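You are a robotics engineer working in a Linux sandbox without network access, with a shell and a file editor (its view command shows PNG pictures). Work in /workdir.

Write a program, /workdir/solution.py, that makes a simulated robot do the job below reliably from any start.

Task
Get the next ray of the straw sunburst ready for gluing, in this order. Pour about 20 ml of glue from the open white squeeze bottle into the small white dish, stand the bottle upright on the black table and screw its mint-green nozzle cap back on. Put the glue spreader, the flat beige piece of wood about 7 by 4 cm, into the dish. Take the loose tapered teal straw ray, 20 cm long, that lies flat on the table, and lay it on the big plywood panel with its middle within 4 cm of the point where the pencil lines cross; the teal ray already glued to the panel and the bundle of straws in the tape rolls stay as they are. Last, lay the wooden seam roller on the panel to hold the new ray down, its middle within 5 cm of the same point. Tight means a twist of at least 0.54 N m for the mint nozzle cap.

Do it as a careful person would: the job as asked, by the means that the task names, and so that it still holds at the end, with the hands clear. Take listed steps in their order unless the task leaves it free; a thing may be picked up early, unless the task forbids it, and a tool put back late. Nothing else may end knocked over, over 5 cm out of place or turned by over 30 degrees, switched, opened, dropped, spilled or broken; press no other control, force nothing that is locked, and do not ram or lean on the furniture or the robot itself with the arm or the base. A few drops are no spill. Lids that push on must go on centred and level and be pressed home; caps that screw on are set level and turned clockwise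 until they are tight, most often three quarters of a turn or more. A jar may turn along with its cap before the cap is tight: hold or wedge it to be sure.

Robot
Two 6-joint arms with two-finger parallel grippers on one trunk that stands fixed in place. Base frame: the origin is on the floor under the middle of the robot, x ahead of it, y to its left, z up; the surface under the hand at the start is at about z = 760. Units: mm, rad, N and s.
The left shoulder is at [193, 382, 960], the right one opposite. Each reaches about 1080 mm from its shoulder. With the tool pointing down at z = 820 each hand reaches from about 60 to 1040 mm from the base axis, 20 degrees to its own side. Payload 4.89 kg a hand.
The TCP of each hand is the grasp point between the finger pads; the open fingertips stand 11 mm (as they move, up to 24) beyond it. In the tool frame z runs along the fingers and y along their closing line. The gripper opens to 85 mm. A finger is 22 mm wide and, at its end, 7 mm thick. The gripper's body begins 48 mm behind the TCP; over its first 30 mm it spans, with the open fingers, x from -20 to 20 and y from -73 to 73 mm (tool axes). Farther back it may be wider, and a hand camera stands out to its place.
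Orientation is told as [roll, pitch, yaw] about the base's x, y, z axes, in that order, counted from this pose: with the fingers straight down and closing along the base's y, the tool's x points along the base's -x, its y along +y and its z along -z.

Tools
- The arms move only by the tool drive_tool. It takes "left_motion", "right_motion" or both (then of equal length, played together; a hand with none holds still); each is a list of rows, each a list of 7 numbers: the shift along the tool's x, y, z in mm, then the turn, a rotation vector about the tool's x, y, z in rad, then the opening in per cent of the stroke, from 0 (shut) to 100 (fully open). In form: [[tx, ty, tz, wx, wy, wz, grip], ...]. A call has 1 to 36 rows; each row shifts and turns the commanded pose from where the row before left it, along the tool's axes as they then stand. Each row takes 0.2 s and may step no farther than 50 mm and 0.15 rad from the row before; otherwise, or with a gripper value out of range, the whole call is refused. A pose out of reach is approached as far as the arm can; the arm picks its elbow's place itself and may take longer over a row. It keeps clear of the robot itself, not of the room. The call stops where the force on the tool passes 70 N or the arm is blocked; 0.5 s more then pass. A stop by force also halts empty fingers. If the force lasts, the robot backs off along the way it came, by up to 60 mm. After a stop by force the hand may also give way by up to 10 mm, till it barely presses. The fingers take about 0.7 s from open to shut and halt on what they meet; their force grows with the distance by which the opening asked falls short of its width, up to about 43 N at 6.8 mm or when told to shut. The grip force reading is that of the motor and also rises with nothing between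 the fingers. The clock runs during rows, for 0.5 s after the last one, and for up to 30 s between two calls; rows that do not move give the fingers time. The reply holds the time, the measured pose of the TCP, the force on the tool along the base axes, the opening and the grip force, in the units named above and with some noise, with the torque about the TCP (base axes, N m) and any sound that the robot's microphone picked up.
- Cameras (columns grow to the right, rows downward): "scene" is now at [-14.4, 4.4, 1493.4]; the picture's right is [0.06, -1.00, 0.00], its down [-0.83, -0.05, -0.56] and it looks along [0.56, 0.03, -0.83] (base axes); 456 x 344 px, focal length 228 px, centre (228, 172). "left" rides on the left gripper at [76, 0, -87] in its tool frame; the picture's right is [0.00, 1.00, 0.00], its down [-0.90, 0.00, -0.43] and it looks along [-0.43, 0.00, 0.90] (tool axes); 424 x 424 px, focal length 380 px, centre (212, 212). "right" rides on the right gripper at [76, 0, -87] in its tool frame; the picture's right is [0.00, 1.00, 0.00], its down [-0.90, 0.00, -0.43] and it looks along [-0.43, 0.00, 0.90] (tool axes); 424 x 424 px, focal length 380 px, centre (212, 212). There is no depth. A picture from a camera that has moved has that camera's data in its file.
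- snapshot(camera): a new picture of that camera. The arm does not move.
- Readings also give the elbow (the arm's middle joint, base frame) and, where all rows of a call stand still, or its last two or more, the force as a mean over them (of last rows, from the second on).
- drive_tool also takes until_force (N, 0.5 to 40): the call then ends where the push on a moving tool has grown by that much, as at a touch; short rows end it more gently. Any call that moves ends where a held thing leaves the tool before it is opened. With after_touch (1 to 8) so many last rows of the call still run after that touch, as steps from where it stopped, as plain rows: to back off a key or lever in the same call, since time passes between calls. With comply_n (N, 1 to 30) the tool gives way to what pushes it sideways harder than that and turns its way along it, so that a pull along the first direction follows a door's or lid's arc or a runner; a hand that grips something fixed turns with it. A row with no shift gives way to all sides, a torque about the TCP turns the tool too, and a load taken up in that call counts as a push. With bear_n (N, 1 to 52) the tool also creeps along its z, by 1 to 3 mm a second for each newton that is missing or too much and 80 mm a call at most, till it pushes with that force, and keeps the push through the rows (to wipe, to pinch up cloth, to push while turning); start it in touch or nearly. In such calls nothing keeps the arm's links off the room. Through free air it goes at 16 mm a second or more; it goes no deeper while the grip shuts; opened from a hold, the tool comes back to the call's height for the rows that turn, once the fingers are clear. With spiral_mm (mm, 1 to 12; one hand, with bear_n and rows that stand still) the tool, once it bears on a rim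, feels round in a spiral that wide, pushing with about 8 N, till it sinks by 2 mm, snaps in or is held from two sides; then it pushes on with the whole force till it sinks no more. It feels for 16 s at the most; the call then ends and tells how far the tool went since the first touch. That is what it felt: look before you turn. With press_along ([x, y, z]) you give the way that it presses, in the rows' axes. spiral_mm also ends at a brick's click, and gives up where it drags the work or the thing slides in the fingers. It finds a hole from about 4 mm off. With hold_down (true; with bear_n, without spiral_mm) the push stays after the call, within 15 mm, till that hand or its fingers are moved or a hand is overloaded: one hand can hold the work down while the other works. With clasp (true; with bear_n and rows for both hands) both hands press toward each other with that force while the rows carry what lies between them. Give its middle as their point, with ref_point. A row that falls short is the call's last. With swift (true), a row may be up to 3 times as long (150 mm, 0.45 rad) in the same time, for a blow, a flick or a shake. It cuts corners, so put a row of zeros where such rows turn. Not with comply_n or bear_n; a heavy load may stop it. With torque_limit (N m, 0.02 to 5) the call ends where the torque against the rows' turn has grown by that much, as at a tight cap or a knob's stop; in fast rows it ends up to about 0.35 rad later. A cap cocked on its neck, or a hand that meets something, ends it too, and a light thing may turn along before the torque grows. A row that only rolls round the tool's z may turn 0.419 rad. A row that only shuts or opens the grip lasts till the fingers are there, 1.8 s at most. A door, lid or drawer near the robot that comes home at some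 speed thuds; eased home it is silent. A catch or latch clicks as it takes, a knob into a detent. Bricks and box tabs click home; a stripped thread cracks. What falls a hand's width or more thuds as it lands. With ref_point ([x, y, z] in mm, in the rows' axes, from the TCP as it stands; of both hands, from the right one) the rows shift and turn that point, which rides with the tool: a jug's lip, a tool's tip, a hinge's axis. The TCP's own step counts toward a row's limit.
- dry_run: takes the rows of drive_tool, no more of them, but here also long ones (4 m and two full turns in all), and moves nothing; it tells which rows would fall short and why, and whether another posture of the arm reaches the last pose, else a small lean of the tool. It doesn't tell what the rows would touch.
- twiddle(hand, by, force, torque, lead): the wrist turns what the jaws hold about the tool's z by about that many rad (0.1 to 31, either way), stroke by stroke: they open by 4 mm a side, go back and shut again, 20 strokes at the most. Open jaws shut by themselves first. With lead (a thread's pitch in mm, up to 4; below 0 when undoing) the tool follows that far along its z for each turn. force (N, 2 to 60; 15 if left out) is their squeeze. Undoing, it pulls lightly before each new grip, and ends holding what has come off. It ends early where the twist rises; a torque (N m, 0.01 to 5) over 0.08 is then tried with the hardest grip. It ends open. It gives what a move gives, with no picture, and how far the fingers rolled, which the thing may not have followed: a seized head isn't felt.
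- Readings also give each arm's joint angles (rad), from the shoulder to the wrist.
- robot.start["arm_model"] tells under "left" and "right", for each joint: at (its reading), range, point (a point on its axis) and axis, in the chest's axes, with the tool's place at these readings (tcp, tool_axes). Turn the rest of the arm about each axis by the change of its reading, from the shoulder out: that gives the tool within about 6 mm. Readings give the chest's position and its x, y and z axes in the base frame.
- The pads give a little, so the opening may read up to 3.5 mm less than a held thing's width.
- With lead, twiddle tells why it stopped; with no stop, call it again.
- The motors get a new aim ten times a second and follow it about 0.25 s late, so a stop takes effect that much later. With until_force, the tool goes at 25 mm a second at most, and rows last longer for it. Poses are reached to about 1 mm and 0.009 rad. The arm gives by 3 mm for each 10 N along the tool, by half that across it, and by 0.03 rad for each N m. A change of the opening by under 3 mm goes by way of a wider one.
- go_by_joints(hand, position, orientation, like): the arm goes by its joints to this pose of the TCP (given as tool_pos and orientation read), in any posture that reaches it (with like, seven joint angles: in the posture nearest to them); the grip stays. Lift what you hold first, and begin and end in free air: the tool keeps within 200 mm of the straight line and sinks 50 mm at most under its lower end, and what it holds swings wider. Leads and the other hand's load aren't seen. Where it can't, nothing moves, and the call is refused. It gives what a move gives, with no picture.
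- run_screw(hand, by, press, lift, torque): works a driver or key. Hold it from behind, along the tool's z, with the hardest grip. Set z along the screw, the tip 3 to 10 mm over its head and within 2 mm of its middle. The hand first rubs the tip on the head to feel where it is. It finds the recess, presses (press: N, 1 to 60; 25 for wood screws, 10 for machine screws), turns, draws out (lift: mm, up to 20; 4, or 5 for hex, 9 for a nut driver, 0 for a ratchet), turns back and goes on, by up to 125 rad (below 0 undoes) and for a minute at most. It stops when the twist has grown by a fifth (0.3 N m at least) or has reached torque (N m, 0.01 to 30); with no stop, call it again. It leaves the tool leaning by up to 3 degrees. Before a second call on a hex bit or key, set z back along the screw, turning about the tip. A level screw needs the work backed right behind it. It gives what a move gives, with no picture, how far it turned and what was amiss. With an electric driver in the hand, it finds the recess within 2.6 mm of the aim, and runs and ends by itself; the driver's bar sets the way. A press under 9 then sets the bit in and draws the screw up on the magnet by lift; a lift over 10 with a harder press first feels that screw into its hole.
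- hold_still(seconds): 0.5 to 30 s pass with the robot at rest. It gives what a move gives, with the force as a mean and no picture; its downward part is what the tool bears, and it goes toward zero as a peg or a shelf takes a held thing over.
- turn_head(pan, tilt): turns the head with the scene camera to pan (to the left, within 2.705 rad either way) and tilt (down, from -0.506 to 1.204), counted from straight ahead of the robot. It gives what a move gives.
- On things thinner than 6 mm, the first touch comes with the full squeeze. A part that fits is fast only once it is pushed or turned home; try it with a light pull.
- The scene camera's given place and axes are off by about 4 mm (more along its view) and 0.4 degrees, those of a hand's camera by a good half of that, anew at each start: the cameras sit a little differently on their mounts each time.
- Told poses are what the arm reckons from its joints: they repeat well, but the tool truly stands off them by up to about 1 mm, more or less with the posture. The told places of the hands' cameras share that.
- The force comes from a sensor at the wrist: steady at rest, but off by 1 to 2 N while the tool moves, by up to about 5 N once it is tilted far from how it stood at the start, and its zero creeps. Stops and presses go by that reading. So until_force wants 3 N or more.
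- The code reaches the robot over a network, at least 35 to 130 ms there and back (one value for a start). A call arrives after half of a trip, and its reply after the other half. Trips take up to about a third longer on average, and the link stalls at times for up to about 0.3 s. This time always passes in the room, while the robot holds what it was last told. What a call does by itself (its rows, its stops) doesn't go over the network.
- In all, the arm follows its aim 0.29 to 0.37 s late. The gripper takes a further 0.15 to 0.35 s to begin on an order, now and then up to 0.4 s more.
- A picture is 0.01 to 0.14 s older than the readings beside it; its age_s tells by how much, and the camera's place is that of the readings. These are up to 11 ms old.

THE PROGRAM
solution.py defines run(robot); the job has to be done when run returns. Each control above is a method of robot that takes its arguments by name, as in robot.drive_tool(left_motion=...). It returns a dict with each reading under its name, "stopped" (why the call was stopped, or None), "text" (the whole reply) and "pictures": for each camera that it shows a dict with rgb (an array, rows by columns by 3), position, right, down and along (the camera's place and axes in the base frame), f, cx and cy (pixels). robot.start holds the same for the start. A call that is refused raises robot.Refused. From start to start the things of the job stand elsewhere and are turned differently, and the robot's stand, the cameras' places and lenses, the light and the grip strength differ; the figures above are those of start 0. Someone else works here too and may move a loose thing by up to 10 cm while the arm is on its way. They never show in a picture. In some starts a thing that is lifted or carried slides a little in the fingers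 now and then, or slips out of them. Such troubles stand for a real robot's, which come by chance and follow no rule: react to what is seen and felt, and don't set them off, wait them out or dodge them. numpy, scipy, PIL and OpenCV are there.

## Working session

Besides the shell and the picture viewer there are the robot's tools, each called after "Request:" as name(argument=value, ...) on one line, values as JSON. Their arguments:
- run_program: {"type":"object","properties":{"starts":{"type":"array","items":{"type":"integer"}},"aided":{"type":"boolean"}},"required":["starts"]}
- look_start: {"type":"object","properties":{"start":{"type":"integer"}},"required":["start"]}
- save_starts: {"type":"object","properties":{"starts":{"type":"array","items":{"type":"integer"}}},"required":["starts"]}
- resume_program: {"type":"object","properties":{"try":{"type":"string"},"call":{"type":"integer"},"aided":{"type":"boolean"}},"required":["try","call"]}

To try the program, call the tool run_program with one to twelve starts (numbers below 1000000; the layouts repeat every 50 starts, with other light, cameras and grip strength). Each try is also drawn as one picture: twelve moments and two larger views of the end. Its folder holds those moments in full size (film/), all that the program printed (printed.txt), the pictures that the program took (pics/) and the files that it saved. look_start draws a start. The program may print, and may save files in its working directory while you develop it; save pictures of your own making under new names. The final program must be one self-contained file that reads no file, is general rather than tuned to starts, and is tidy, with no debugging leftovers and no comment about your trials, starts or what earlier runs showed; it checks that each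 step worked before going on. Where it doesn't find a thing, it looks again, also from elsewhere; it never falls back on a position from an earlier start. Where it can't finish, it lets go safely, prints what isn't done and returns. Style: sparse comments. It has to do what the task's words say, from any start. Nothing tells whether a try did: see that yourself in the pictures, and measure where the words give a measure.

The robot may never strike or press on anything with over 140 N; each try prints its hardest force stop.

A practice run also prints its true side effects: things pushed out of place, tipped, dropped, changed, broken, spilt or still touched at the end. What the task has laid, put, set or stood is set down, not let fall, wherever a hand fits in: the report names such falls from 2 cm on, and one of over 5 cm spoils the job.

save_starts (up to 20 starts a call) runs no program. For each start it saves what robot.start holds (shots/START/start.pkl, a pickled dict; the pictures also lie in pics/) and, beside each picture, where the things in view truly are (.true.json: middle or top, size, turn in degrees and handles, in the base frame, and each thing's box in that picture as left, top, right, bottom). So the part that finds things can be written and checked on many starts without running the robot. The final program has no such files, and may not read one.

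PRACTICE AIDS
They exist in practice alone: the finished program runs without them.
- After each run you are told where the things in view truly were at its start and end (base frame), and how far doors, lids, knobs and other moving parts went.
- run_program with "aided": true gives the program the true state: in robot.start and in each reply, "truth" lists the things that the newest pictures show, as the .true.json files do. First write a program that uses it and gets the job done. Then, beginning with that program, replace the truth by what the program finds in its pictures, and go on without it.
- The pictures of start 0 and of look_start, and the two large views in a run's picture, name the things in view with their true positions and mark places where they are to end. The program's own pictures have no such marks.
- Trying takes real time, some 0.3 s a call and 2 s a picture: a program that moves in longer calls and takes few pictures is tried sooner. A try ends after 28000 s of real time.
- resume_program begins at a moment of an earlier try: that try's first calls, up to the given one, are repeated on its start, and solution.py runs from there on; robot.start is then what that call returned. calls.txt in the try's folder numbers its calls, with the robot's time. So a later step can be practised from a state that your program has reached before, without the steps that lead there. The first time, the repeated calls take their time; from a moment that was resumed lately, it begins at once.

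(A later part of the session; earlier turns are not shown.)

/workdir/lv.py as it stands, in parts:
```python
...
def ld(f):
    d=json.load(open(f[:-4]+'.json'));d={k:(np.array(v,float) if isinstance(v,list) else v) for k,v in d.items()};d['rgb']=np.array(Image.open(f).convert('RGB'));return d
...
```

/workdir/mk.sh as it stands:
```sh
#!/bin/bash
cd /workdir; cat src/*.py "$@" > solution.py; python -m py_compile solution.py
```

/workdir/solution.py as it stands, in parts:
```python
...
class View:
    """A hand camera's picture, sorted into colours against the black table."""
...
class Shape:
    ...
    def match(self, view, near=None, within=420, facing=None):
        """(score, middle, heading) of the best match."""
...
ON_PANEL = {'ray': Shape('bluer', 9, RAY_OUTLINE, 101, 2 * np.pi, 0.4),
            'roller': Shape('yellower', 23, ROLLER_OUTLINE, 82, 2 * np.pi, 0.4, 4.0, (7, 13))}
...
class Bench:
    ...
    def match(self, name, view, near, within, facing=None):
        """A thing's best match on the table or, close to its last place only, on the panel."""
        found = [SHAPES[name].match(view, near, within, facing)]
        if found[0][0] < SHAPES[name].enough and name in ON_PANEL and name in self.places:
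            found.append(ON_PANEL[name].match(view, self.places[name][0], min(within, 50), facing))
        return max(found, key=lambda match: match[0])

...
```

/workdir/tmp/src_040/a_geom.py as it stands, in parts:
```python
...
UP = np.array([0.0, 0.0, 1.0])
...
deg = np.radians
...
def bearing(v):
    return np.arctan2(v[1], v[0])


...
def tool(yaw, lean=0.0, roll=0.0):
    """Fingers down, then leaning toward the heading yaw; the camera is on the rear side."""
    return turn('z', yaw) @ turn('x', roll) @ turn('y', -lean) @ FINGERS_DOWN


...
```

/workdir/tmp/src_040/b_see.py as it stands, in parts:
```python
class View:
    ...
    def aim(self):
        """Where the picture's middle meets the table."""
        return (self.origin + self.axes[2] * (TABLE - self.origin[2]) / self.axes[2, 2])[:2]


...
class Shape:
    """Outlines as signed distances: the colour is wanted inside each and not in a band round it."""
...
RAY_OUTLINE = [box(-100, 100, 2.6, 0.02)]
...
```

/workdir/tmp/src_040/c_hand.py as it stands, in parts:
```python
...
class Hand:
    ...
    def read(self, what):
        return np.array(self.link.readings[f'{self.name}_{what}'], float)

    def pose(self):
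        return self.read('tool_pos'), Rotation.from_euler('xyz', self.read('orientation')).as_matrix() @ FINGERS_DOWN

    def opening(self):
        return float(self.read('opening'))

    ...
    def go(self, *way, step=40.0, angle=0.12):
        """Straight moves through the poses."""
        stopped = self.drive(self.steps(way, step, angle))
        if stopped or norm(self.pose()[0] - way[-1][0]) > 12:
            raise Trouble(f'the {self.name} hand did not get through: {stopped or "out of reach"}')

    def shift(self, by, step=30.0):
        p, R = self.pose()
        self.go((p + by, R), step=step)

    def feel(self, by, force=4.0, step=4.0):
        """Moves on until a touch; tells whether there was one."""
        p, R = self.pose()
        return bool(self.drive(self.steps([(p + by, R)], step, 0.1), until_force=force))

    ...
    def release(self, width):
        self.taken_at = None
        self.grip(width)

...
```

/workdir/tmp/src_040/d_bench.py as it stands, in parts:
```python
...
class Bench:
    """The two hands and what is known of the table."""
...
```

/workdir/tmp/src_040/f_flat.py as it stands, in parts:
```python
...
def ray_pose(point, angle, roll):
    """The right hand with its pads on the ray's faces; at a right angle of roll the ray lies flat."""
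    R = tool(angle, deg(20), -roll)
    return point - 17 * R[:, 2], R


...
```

```bash
cd /workdir; cat dev.py; cat > t10.py <<'E'


def run(robot):
    bench = Bench(robot)
    hand = bench.right
    hand.asked = 0
    hand.width = hand.opening()
    hand.taken_at = hand.pose()

    def show(tag):
        r = robot.snapshot(camera='right')
        t = [x for x in (r.get('truth') or []) if 'ray' in str(x.get('name', x))]
        print(tag, hand.pose()[0].round(1), hand.opening(), hand.read('wrist_force'), str(t)[:400])
        robot.snapshot(camera='scene')
    p, R = hand.pose()
    angle = bearing((R @ tool(0, deg(20), -deg(8)).T)[:, 0])
    point = p + 17 * R[:, 2] - 50 * UP
    print(np.degrees(angle), point)
    show('carried')
    hand.go(ray_pose(point + 22 * UP, angle, deg(25)), step=10, angle=0.07)
    show('lowered')
    hand.feel(-25 * UP, force=3.5, step=3)
    show('touched')
    hand.release(14)
    show('released')
    hand.shift(-50 * hand.pose()[1][:, 2], step=10)
    show('back')
E
./mk.sh t10.py
```

```text
_NAMES={'bottle':'white glue bottle','dish':'white glue dish','cap':'mint nozzle cap','spreader':'veneer glue spreader','roller':'wooden seam roller','ray':'cut teal ray'}
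np.set_printoptions(suppress=True,precision=2,linewidth=200)
_call=Link.call
def _logged(self,control,**a):
    r=_call(self,control,**a);self.n=getattr(self,'n',0)+1
    if r.get('stopped') and 'as much as was asked' not in r['stopped']: print('   [%d] STOP %s'%(self.n,r['stopped'][:150]))
    if 'short' in r.get('text','') or 'blocked' in r.get('text',''): print('   [%d] SHORT %s'%(self.n,r['text'][max(r['text'].find('short')-60,0):][:220].replace('\n',' ')))
    for k in r:
        if ('sound' in k or 'heard' in k) and r[k]: print('   [%d] %s %s'%(self.n,k,r[k]))
    if 'truth' in r:
        seen=self.__dict__.setdefault('T',{})
        for t in r['truth']:
            for k,n in _NAMES.items():
                if t['name']==n:
                    c=np.array(t['centre'])
                    if k in seen and norm(c-seen[k]['centre'])>2.5: print('   [%d] truth %s'%(self.n,k),c,t.get('yaw'),t.get('tilt'),'off',*[(self.readings[h+'_tool_pos']-c).round() for h in('left','right') if norm(self.readings[h+'_tool_pos']-c)<450])
                    seen[k]=t
    return r
Link.call=_logged
_match=Shape.match
def _m(self,view,*a):
    r=_match(self,view,*a)
    if a: print('   match',*[k for k,s in SHAPES.items() if s is self],'%.2f'%r[0],r[1],'%.0f'%np.degrees(r[2]))
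    return r
Shape.match=_m
def _trace(cls,name):
    f=getattr(cls,name)
    def g(self,*a,**k):
        r=f(self,*a,**k);l=self.link
        print('  [%d t%.0f] %s.%s'%(l.n,l.readings['time'],getattr(self,'name',''),name),[x for x in a if isinstance(x,(str,int,float))],'->',r,*((self.pose()[0],self.opening()) if cls is Hand else ()))
        return r
    setattr(cls,name,g)
for _n in('grip','feel'):_trace(Hand,_n)
def _f(o): return '('+' '.join(map(_f,o))+')' if isinstance(o,tuple) else getattr(o,'name',None) or (str(o.round(2).ravel()[:3]) if isinstance(o,np.ndarray) else '%.3g'%o)
_cheap=cheapest
def cheapest(options,cost,what,*a):
    o=_cheap(options,cost,what,*a);print('   plan',what,_f(o),'cost %.0f'%cost(o));return o


_upd=Space.update
def _u(self,*a):
    _upd(self,*a);solid=self.clearance==0;h=(solid*np.arange(1,17)).max(2)[::-1,::-1]
    im=cv2.applyColorMap((h*14).astype(np.uint8),cv2.COLORMAP_TURBO);im[h==0]=0
    self.k=getattr(self,'k',0)+1;cv2.imwrite('map%d.png'%self.k,im.repeat(5,0).repeat(5,1))
Space.update=_u

_gd=glue_in_dish
def glue_in_dish(v,n):
    r=_gd(v,n);print(r[1] and round(float(r[1]),1),end=' ');return r
_fr=fit_rim
def fit_rim(v,n,a,pl):
    r=_fr(v,n,a,pl)
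    if pl>1 or r[1]<.5: print('   rim',r[0],'%.2f'%r[1])
    return r
_hs=held_spreader
def held_spreader(*a):
    r=_hs(*a);print('   held',r,a[1]);return r
_trace(Hand,'twist');_trace(Hand,'reaches')
_w=Link.wait
def _wait(self,s):
    r=_w(self,s);print('   wait',s,'tq',r['left_torque'][2],'t %.0f'%r['time']);return r
Link.wait=_wait
_run=run
def run(robot):
    import io,sys
    out=io.StringIO()
    try:
        with contextlib.redirect_stdout(out): _run(robot)
    finally:
        open('log.txt','w').write(out.getvalue())
        print('\n'.join(l[:170] for l in out.getvalue().splitlines() if any(k in l for k in ('Trouble','done','left the','force on'))))
```

Request:
resume_program(try="040_start348", call=245, aided=true)

```text
start 348: the program ran to its end; ended at 451 s after 14 calls; force stops 0; side effects: none; picture: runs/041_start348/film.png
truly, at the start (base frame, mm): white glue bottle middle [609.0, 574.0, 833.0], turned 110.0 degrees; white glue dish middle [720.0, 600.0, 774.0], turned 90.0 degrees; black work table top [760.0, 200.0, 760.0], turned 90.0 degrees; veneer glue spreader middle [836.0, 556.0, 762.0], turned 60.0 degrees; cut teal ray middle [600.0, -130.0, 760.0], its own corners [[700.0, -134.0, 760.0], [500.0, -121.0, 760.0], [500.0, -130.0, 760.0], [700.0, -135.0, 760.0]], 100% lying open; pencilled plywood panel middle [699.0, 199.0, 765.0], turned 135.0 degrees; wooden seam roller middle [780.0, 9.0, 773.0], turned 135.0 degrees; veneer slip middle [584.0, -16.0, 760.0], turned 92.0 degrees; masking tape roll middle [656.0, 440.0, 814.0], turned -70.0 degrees; seam roller wheel middle [738.0, -42.0, 775.0], turned to -1.4 degrees (shut 0.0, open 360.0); mint nozzle cap middle [510.0, 420.0, 786.0], turned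 90.0 degrees; red glue brush middle [570.0, 675.0, 764.0], turned 6.0 degrees; straw sliver middle [654.0, 439.0, 787.0], its own corners [[674.0, 406.0, 760.0], [632.0, 468.0, 817.0], [635.0, 470.0, 817.0], [677.0, 408.0, 760.0]], 100% lying open; masking tape roll middle [656.0, 439.0, 778.0], turned 160.0 degrees; masking tape roll middle [850.0, -110.0, 886.0], turned 70.0 degrees; straw sliver middle [675.0, 446.0, 761.0], its own corners [[687.0, 424.0, 760.0], [669.0, 470.0, 760.0], [664.0, 468.0, 760.0], [681.0, 422.0, 760.0]], 100% lying open
truly, at the end (base frame, mm): white glue bottle middle [502.0, 263.0, 833.0], turned 63.0 degrees; white glue dish middle [720.0, 600.0, 774.0], turned 90.0 degrees; veneer glue spreader middle [720.0, 600.0, 775.0], turned 0.0 degrees; cut teal ray middle [719.0, 180.0, 769.0], its own corners [[795.0, 245.0, 769.0], [640.0, 119.0, 769.0], [646.0, 112.0, 769.0], [796.0, 244.0, 769.0]], 100% lying open; pencilled plywood panel middle [699.0, 199.0, 765.0], turned 135.0 degrees; wooden seam roller middle [780.0, 9.0, 773.0], turned 135.0 degrees; mint nozzle cap middle [502.0, 263.0, 919.0], turned -3.0 degrees; white straightedge middle [672.0, 330.0, 773.0], turned 90.0 degrees; masking tape roll middle [656.0, 440.0, 814.0], turned -70.0 degrees; straw sliver middle [654.0, 439.0, 787.0], its own corners [[674.0, 406.0, 760.0], [632.0, 468.0, 817.0], [635.0, 470.0, 817.0], [677.0, 408.0, 760.0]], 100% lying open; masking tape roll middle [656.0, 439.0, 778.0], turned 160.0 degrees; straw sliver middle [675.0, 446.0, 761.0], its own corners [[687.0, 424.0, 760.0], [669.0, 470.0, 760.0], [664.0, 468.0, 760.0], [681.0, 422.0, 760.0]], 100% lying open; masking tape roll middle [851.0, -108.0, 850.0], turned -30.0 degrees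; masking tape roll middle [849.0, -112.0, 814.0], turned -130.0 degrees; masking tape roll middle [850.0, -110.0, 886.0], turned 70.0 degrees; long teal straw middle [877.0, -100.0, 884.0], its own corners [[823.0, -92.0, 760.0], [944.0, -117.0, 1001.0], [944.0, -109.0, 1001.0], [823.0, -84.0, 761.0]], 82% lying open
truly, parts that move: seam roller wheel turns from 0 (shut) to 360 (open) degrees: -1.4 at the start, -1.4 to -1.4 on the way, -1.4 at the end; press platen slides from 0 (shut) to 58 (open) mm: 0 at the start, 0 to 0 on the way, 0 at the end
44.81895410603864 [653.03639753 130.88159968 769.77071177]
carried [647.4 128.3 835.6] 1.2 [-0.5  0.8 -0.4] [{'name': 'cut teal ray', 'centre': [710.0, 191.0, 820.0], 'corners': [[640.0, 119.0, 826.0], [641.0, 118.0, 817.0], [778.0, 264.0, 818.0], [778.0, 264.0, 819.0]], 'top_z': 826.0, 'own_corners': [[778.0, 264.0, 819.0], [640.0, 119.0, 826.0], [641.0, 118.0, 817.0], [778.0, 264.0, 818.0]], 'lies_open': 1.0}]
lowered [644.2 131.3 805.9] 1.2 [-0.4  0.4  0.3] [{'name': 'cut teal ray', 'centre': [711.0, 190.0, 792.0], 'corners': [[639.0, 121.0, 798.0], [641.0, 118.0, 790.0], [782.0, 260.0, 790.0], [782.0, 260.0, 791.0]], 'top_z': 798.0, 'own_corners': [[782.0, 260.0, 791.0], [639.0, 121.0, 798.0], [641.0, 118.0, 790.0], [782.0, 260.0, 790.0]], 'lies_open': 1.0}]
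touched [643.9 131.3 794.4] 1.2 [-0.9  0.2  0.7] [{'name': 'cut teal ray', 'centre': [710.0, 191.0, 780.0], 'corners': [[639.0, 121.0, 786.0], [641.0, 118.0, 778.0], [778.0, 263.0, 776.0], [778.0, 264.0, 777.0]], 'top_z': 786.0, 'own_corners': [[778.0, 264.0, 777.0], [639.0, 121.0, 786.0], [641.0, 118.0, 778.0], [778.0, 263.0, 776.0]], 'lies_open': 1.0}]
released [644.3 131.3 795.7] 14.3 [0.2 0.4 2.9] [{'name': 'cut teal ray', 'centre': [720.0, 180.0, 771.0], 'corners': [[639.0, 121.0, 777.0], [642.0, 117.0, 769.0], [800.0, 240.0, 769.0], [799.0, 240.0, 770.0]], 'top_z': 777.0, 'own_corners': [[799.0, 240.0, 770.0], [639.0, 121.0, 777.0], [642.0, 117.0, 769.0], [800.0, 240.0, 769.0]], 'lies_open': 1.0}]
back [617.9 133.5 836.6] 13.9 [-0.1  0.4 -0.5] [{'name': 'cut teal ray', 'centre': [719.0, 180.0, 769.0], 'corners': [[640.0, 119.0, 769.0], [646.0, 112.0, 769.0], [796.0, 244.0, 769.0], [795.0, 245.0, 769.0]], 'top_z': 769.0, 'own_corners': [[795.0, 245.0, 769.0], [640.0, 119.0, 769.0], [646.0, 112.0, 769.0], [796.0, 244.0, 769.0]], 'lies_open': 1.0}]
```

```bash
cd /workdir; ./mk.sh; md5sum solution.py; ls runs/041_start348/pics; python3 - <<'E'
from PIL import Image
import glob
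fs=sorted(glob.glob('runs/041_start348/pics/*_right.png'))[-6:]
print(fs)
im=Image.new('RGB',(424*3,424*2))
for i,f in enumerate(fs):
    im.paste(Image.open(f),(424*(i%3),424*(i//3)))
im.save('tmp.png')
E
```

```text
0e8c7b185fdab7816cc398fcbc8dded9  solution.py
281_right.json
281_right.png
282_scene.json
282_scene.png
284_right.json
284_right.png
285_scene.json
285_scene.png
287_right.json
287_right.png
288_scene.json
288_scene.png
290_right.json
290_right.png
291_scene.json
291_scene.png
293_right.json
293_right.png
294_scene.json
294_scene.png
['runs/041_start348/pics/281_right.png', 'runs/041_start348/pics/284_right.png', 'runs/041_start348/pics/287_right.png', 'runs/041_start348/pics/290_right.png', 'runs/041_start348/pics/293_right.png']
```

View /workdir/tmp.png

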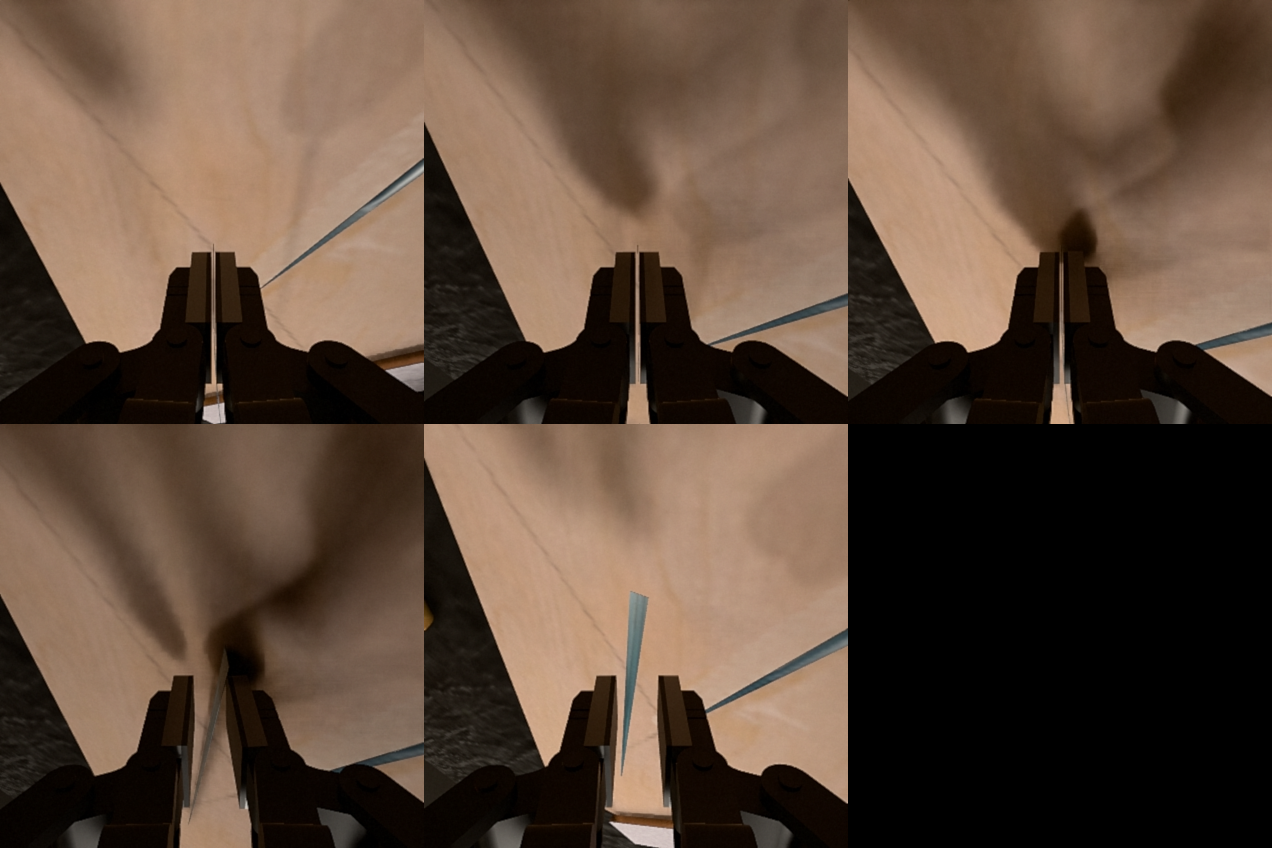

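```bash
cd /workdir; cat lv.py | head -30; cat > rq.py <<'E'
from lv import *
from solution import *
import sys
from PIL import Image
ims=[]
for f in ['287_right','297_left','307_left','316_right']:
    v=View(ld(f'runs/040_start348/pics/{f}.png'),85)
    for near,w in (((709,189),50),((709,189),200)):
        s,xy,a=ON_PANEL['ray'].match(v,np.array(near,float),w)
        print(f,w,'%.2f'%s,xy.round(),np.degrees(a).round())
    ims.append(np.vstack([v.rgb,np.dstack([v.masks['bluer'],v.masks['teal'],v.masks['beige']&~v.masks['bluer']])*255.0]))
Image.fromarray(np.hstack(ims).astype(np.uint8)).save('tmp.png')
E
python3 rq.py; ls runs | tail -60 | tr '\n' ' '
```

```text
from tools import *
from solution import *
import sys
np.set_printoptions(suppress=True,precision=2,linewidth=200)
def ld(f):
    d=json.load(open(f[:-4]+'.json'));d={k:(np.array(v,float) if isinstance(v,list) else v) for k,v in d.items()};d['rgb']=np.array(Image.open(f).convert('RGB'));return d
def level(f,c=None,show=None):
    d=ld(f);v=View(d,32)
    if c is None:
        X=unproj(d,212.,228.,786.5);c=X[:2]
    near=bearing(d['position'][:2]-c);ang=near+deg(np.arange(-105,106,3))
    r0=46.1
    for play in (8,2.5):
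        radii=np.arange(r0-play,r0+play,.1);P=spokes(c,radii,786.5,ang)
        fall=-ndimage.gaussian_filter1d(v.sample(v.grey,P),4,axis=1,order=1)
        e=P[np.arange(len(ang)),fall.argmax(1),:2]
        x=least_squares(lambda m:norm(e-m[:2],axis=1)-m[2],[*c,r0],loss='cauchy',f_scale=.4).x;c,r0=x[:2],x[2]
    k=46.1/r0;d2=dict(d);d2['position']=at(c,786.5)+(d['position']-at(c,786.5))*k;v=View(d2,32)
    ang=near+deg(np.arange(-110,110,1));H=np.arange(7,24,.05)
    W=v.sample(v.grey,spokes(c,DISH_FOOT+DISH_FLARE*H,760+H,ang))
    G=ndimage.gaussian_filter1d(W.reshape(-1,5,len(H)).mean(1),7,axis=1,order=1)
    h=H[20+G[:,20:-20].argmin(1)]
    side=np.r_[h[:10],h[-10:]]
    print(f,'rim',x,'h',h.round(1),'\n  side median',np.median(h[:10]),np.median(h[-10:]),'mid',np.median(h[10:-10]))
    return cv2.resize(np.clip((W.T[::-1]-W.min())*255/(W.max()-W.min()),0,255).astype(np.uint8),(660,340))
if __name__=='__main__':
    sheet([level(f) for f in sys.argv[1:]],2,'tmp.png')
287_right 50 0.51 [755. 143.] 142.0
287_right 200 0.52 [820. 320.] 359.0
297_left 50 0.66 [681. 147.] 74.0
297_left 200 0.66 [681. 147.] 74.0
307_left 50 0.38 [673. 195.] 16.0
307_left 200 0.47 [734. 315.] 359.0
316_right 50 0.09 [652. 162.] 216.0
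316_right 200 0.15 [792. 205.] 362.0
027_start72 027_start81 028_start0 029_start212 029_start52 029_start60 029_start74 029_start84 029_start88 029_start91 029_start96 030_start108 030_start110 030_start114 030_start127 030_start133 030_start140 030_start147 030_start262 031_start103 031_start116 031_start129 031_start142 032_start109 032_start120 032_start126 032_start135 033_start0 033_start1 033_start3 033_start6 034_start0 034_start1 034_start3 034_start6 035_start0 035_start1 035_start3 035_start6 036_start311 036_start315 036_start317 036_start318 036_start323 036_start328 036_start330 036_start332 037_start328 038_start328 038_start336 038_start337 038_start339 039_start330 040_start343 040_start344 040_start345 040_start348 040_start349 040_start378 041_start348 
```

View /workdir/tmp.png

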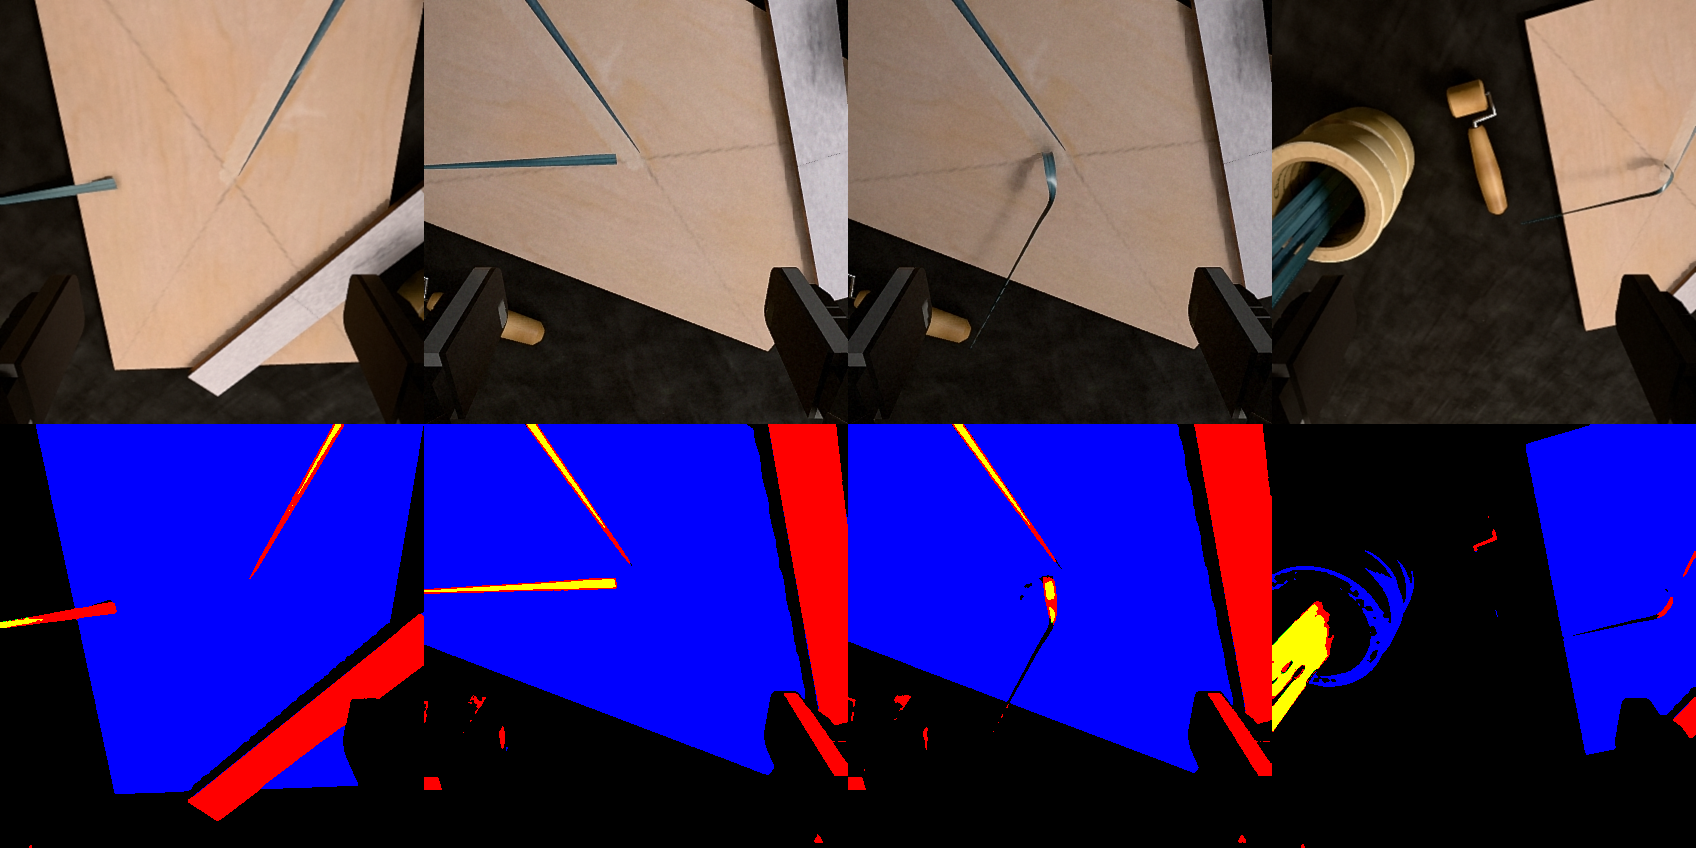

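```bash
cd /workdir; cat > rq2.py <<'E'
from lv import *
import glob,re
S2=Shape('bluer', 9, RAY_OUTLINE, 101, 2*np.pi, .6, strict=2)
for r in sorted(glob.glob('runs/02[79]_*')+glob.glob('runs/03[068]_*')+glob.glob('runs/040_*')):
    fs=sorted(glob.glob(r+'/pics/*_right.png'))
    out=[]
    for f in fs[-6:]:
        d=ld(f)
        if abs(d['position'][2]-1048)<6:
            v=View(d,85);near=v.aim()
            a=ON_PANEL['ray'].match(v,near,50);b=S2.match(v,near,50)
            out.append('%s %.2f %.2f %s %.0f|'%(f[-13:-10],a[0],b[0],(b[1]-a[1]).round(),np.degrees(b[2])))
    print(r[5:],*out)
E
timeout 550 python3 rq2.py
```

```text
027_start105 289 0.88 0.88 [0. 0.] 48|
027_start162
027_start72 275 0.87 0.86 [0. 0.] 51|
027_start81 264 0.86 0.86 [0. 0.] 48|
029_start212
029_start52
029_start60 237 0.51 0.48 [3. 1.] 15| 269 0.85 0.85 [0. 0.] 54|
029_start74 276 0.87 0.87 [0. 0.] 51|
029_start84 324 0.89 0.89 [0. 0.] 49|
029_start88
029_start91 241 0.54 0.52 [3. 1.] 15| 274 0.87 0.86 [0. 0.] 52|
029_start96 259 0.89 0.87 [0. 0.] 50|
030_start108
030_start110 225 0.57 0.55 [0. 0.] 15| 257 0.89 0.89 [0. 0.] 50|
030_start114 255 0.87 0.87 [0. 0.] 57|
030_start127 244 0.52 0.50 [0. 0.] 15| 276 0.85 0.85 [0. 0.] 48|
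030_start133
030_start140 277 0.87 0.87 [0. 0.] 46|
030_start147 239 0.56 0.53 [3. 1.] 15| 271 0.91 0.90 [0. 0.] 50|
030_start262 248 0.54 0.51 [0. 0.] 14| 280 0.85 0.85 [0. 0.] 48|
036_start311 263 0.86 0.86 [0. 0.] 44|
036_start315 260 0.89 0.89 [0. 0.] 56|
036_start317
036_start318
036_start323 343 0.85 0.85 [0. 0.] 57|
036_start328
036_start330 262 0.92 0.92 [0. 0.] 54|
036_start332 273 0.88 0.88 [0. 0.] 52|
038_start328
038_start336
038_start337
038_start339 279 0.89 0.89 [0. 0.] 50|
040_start343 269 0.83 0.83 [0. 0.] 50|
040_start344 237 0.57 0.55 [0. 0.] 14| 269 0.87 0.87 [0. 0.] 50|
040_start345 295 0.92 0.92 [0. 0.] 51|
040_start348 410 0.00 0.00 [0. 0.] -3|
040_start349 290 0.86 0.86 [0. 0.] 49|
040_start378
```

```bash
cd /workdir; cat > rq3.py <<'E'
from lv import *
import glob,re
S2=Shape('bluer', 9, RAY_OUTLINE, 101, 2*np.pi, .6, strict=2)
S3=Shape('teal', 9, RAY_OUTLINE, 101, 2*np.pi, .6, strict=2)
for r in sorted(glob.glob('runs/03[6]_*')+glob.glob('runs/040_*')):
    out=[]
    for f in sorted(glob.glob(r+'/pics/00[27]_*.png')):
        v=View(ld(f),85);near=np.array([620,200.])
        b=S2.match(v,near,130);c=S3.match(v,near,130)
        out.append('%s %.2f %s %.0f teal %.2f|'%(f[-13:-4],b[0],b[1].round(),np.degrees(b[2]),c[0]))
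    print(r[5:],*out)
E
timeout 550 python3 rq3.py; cat t8.py | head -70
```

```text
036_start311 002_right 0.87 [520. 170.] 14 teal 0.09| /007_left 0.93 [525. 167.] 14 teal 0.35|
036_start315 002_right 0.95 [575. 164.] 15 teal 0.75| /007_left 0.92 [576. 168.] 15 teal 0.58|
036_start317 002_right 0.95 [576. 216.] 15 teal 0.22| /007_left 0.93 [573. 219.] 15 teal 0.30|
036_start318 002_right 0.94 [572. 217.] 14 teal 0.24| /007_left 0.93 [573. 218.] 14 teal 0.46|
036_start323 002_right 0.75 [565. 109.] 193 teal 0.40| /007_left 0.89 [572. 115.] 15 teal 0.31|
036_start328 002_right 0.84 [625. 213.] 14 teal 0.22| /007_left 0.94 [626. 217.] 15 teal 0.40|
036_start330 002_right 0.96 [526. 117.] 15 teal 0.64| /007_left 0.93 [525. 116.] 14 teal 0.62|
036_start332 002_right 0.93 [625. 117.] 14 teal 0.05| /007_left 0.94 [629. 115.] 14 teal 0.18|
040_start343 002_right 0.92 [573. 117.] 14 teal 0.19| /007_left 0.93 [574. 119.] 15 teal 0.47|
040_start344 002_right 0.95 [528. 218.] 14 teal 0.60| /007_left 0.93 [520. 217.] 15 teal 0.52|
040_start345 002_right 0.96 [571. 171.] 15 teal 0.63| /007_left 0.94 [573. 169.] 15 teal 0.35|
040_start348 002_right 0.92 [576. 167.] 14 teal 0.11| /007_left 0.94 [573. 166.] 15 teal 0.40|
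040_start349 002_right 0.94 [530. 115.] 15 teal 0.43| /007_left 0.93 [524. 115.] 14 teal 0.22|
040_start378 002_right 0.86 [615. 216.] 15 teal 0.16| /007_left 0.90 [623. 213.] 15 teal 0.22|


_so=Glue.screw_on
def _screw(self):
    if not hasattr(self,'dropped'):
        self.dropped=1;h=self.left;h.shift(42*UP,step=25);h.release(52);h.link.wait(1)
        raise Trouble('TEST cap let fall')
    return _so(self)
Glue.screw_on=_screw
_sh=Hand.shift
def _shift(self,by,step=30.0):
    if self.name=='right' and self.holds() and self.opening()<3 and abs(by[2]-55)<.1 and not hasattr(self,'dropped'):
        self.dropped=1;_sh(self,36*UP,10);self.release(8);self.link.wait(1);_sh(self,19*UP,10)
        raise Trouble('TEST ray let fall')
    return _sh(self,by,step)
Hand.shift=_shift
_cl=Layout.cross_lines
def _c(self):
    m,a=_cl(self);self.true_middle=m
    return m+np.array([22.,-22.]),a
Layout.cross_lines=_c
_sr=Layout.settle_ray
Layout.settle_ray=lambda self,m,a:_sr(self,self.true_middle,a)
```

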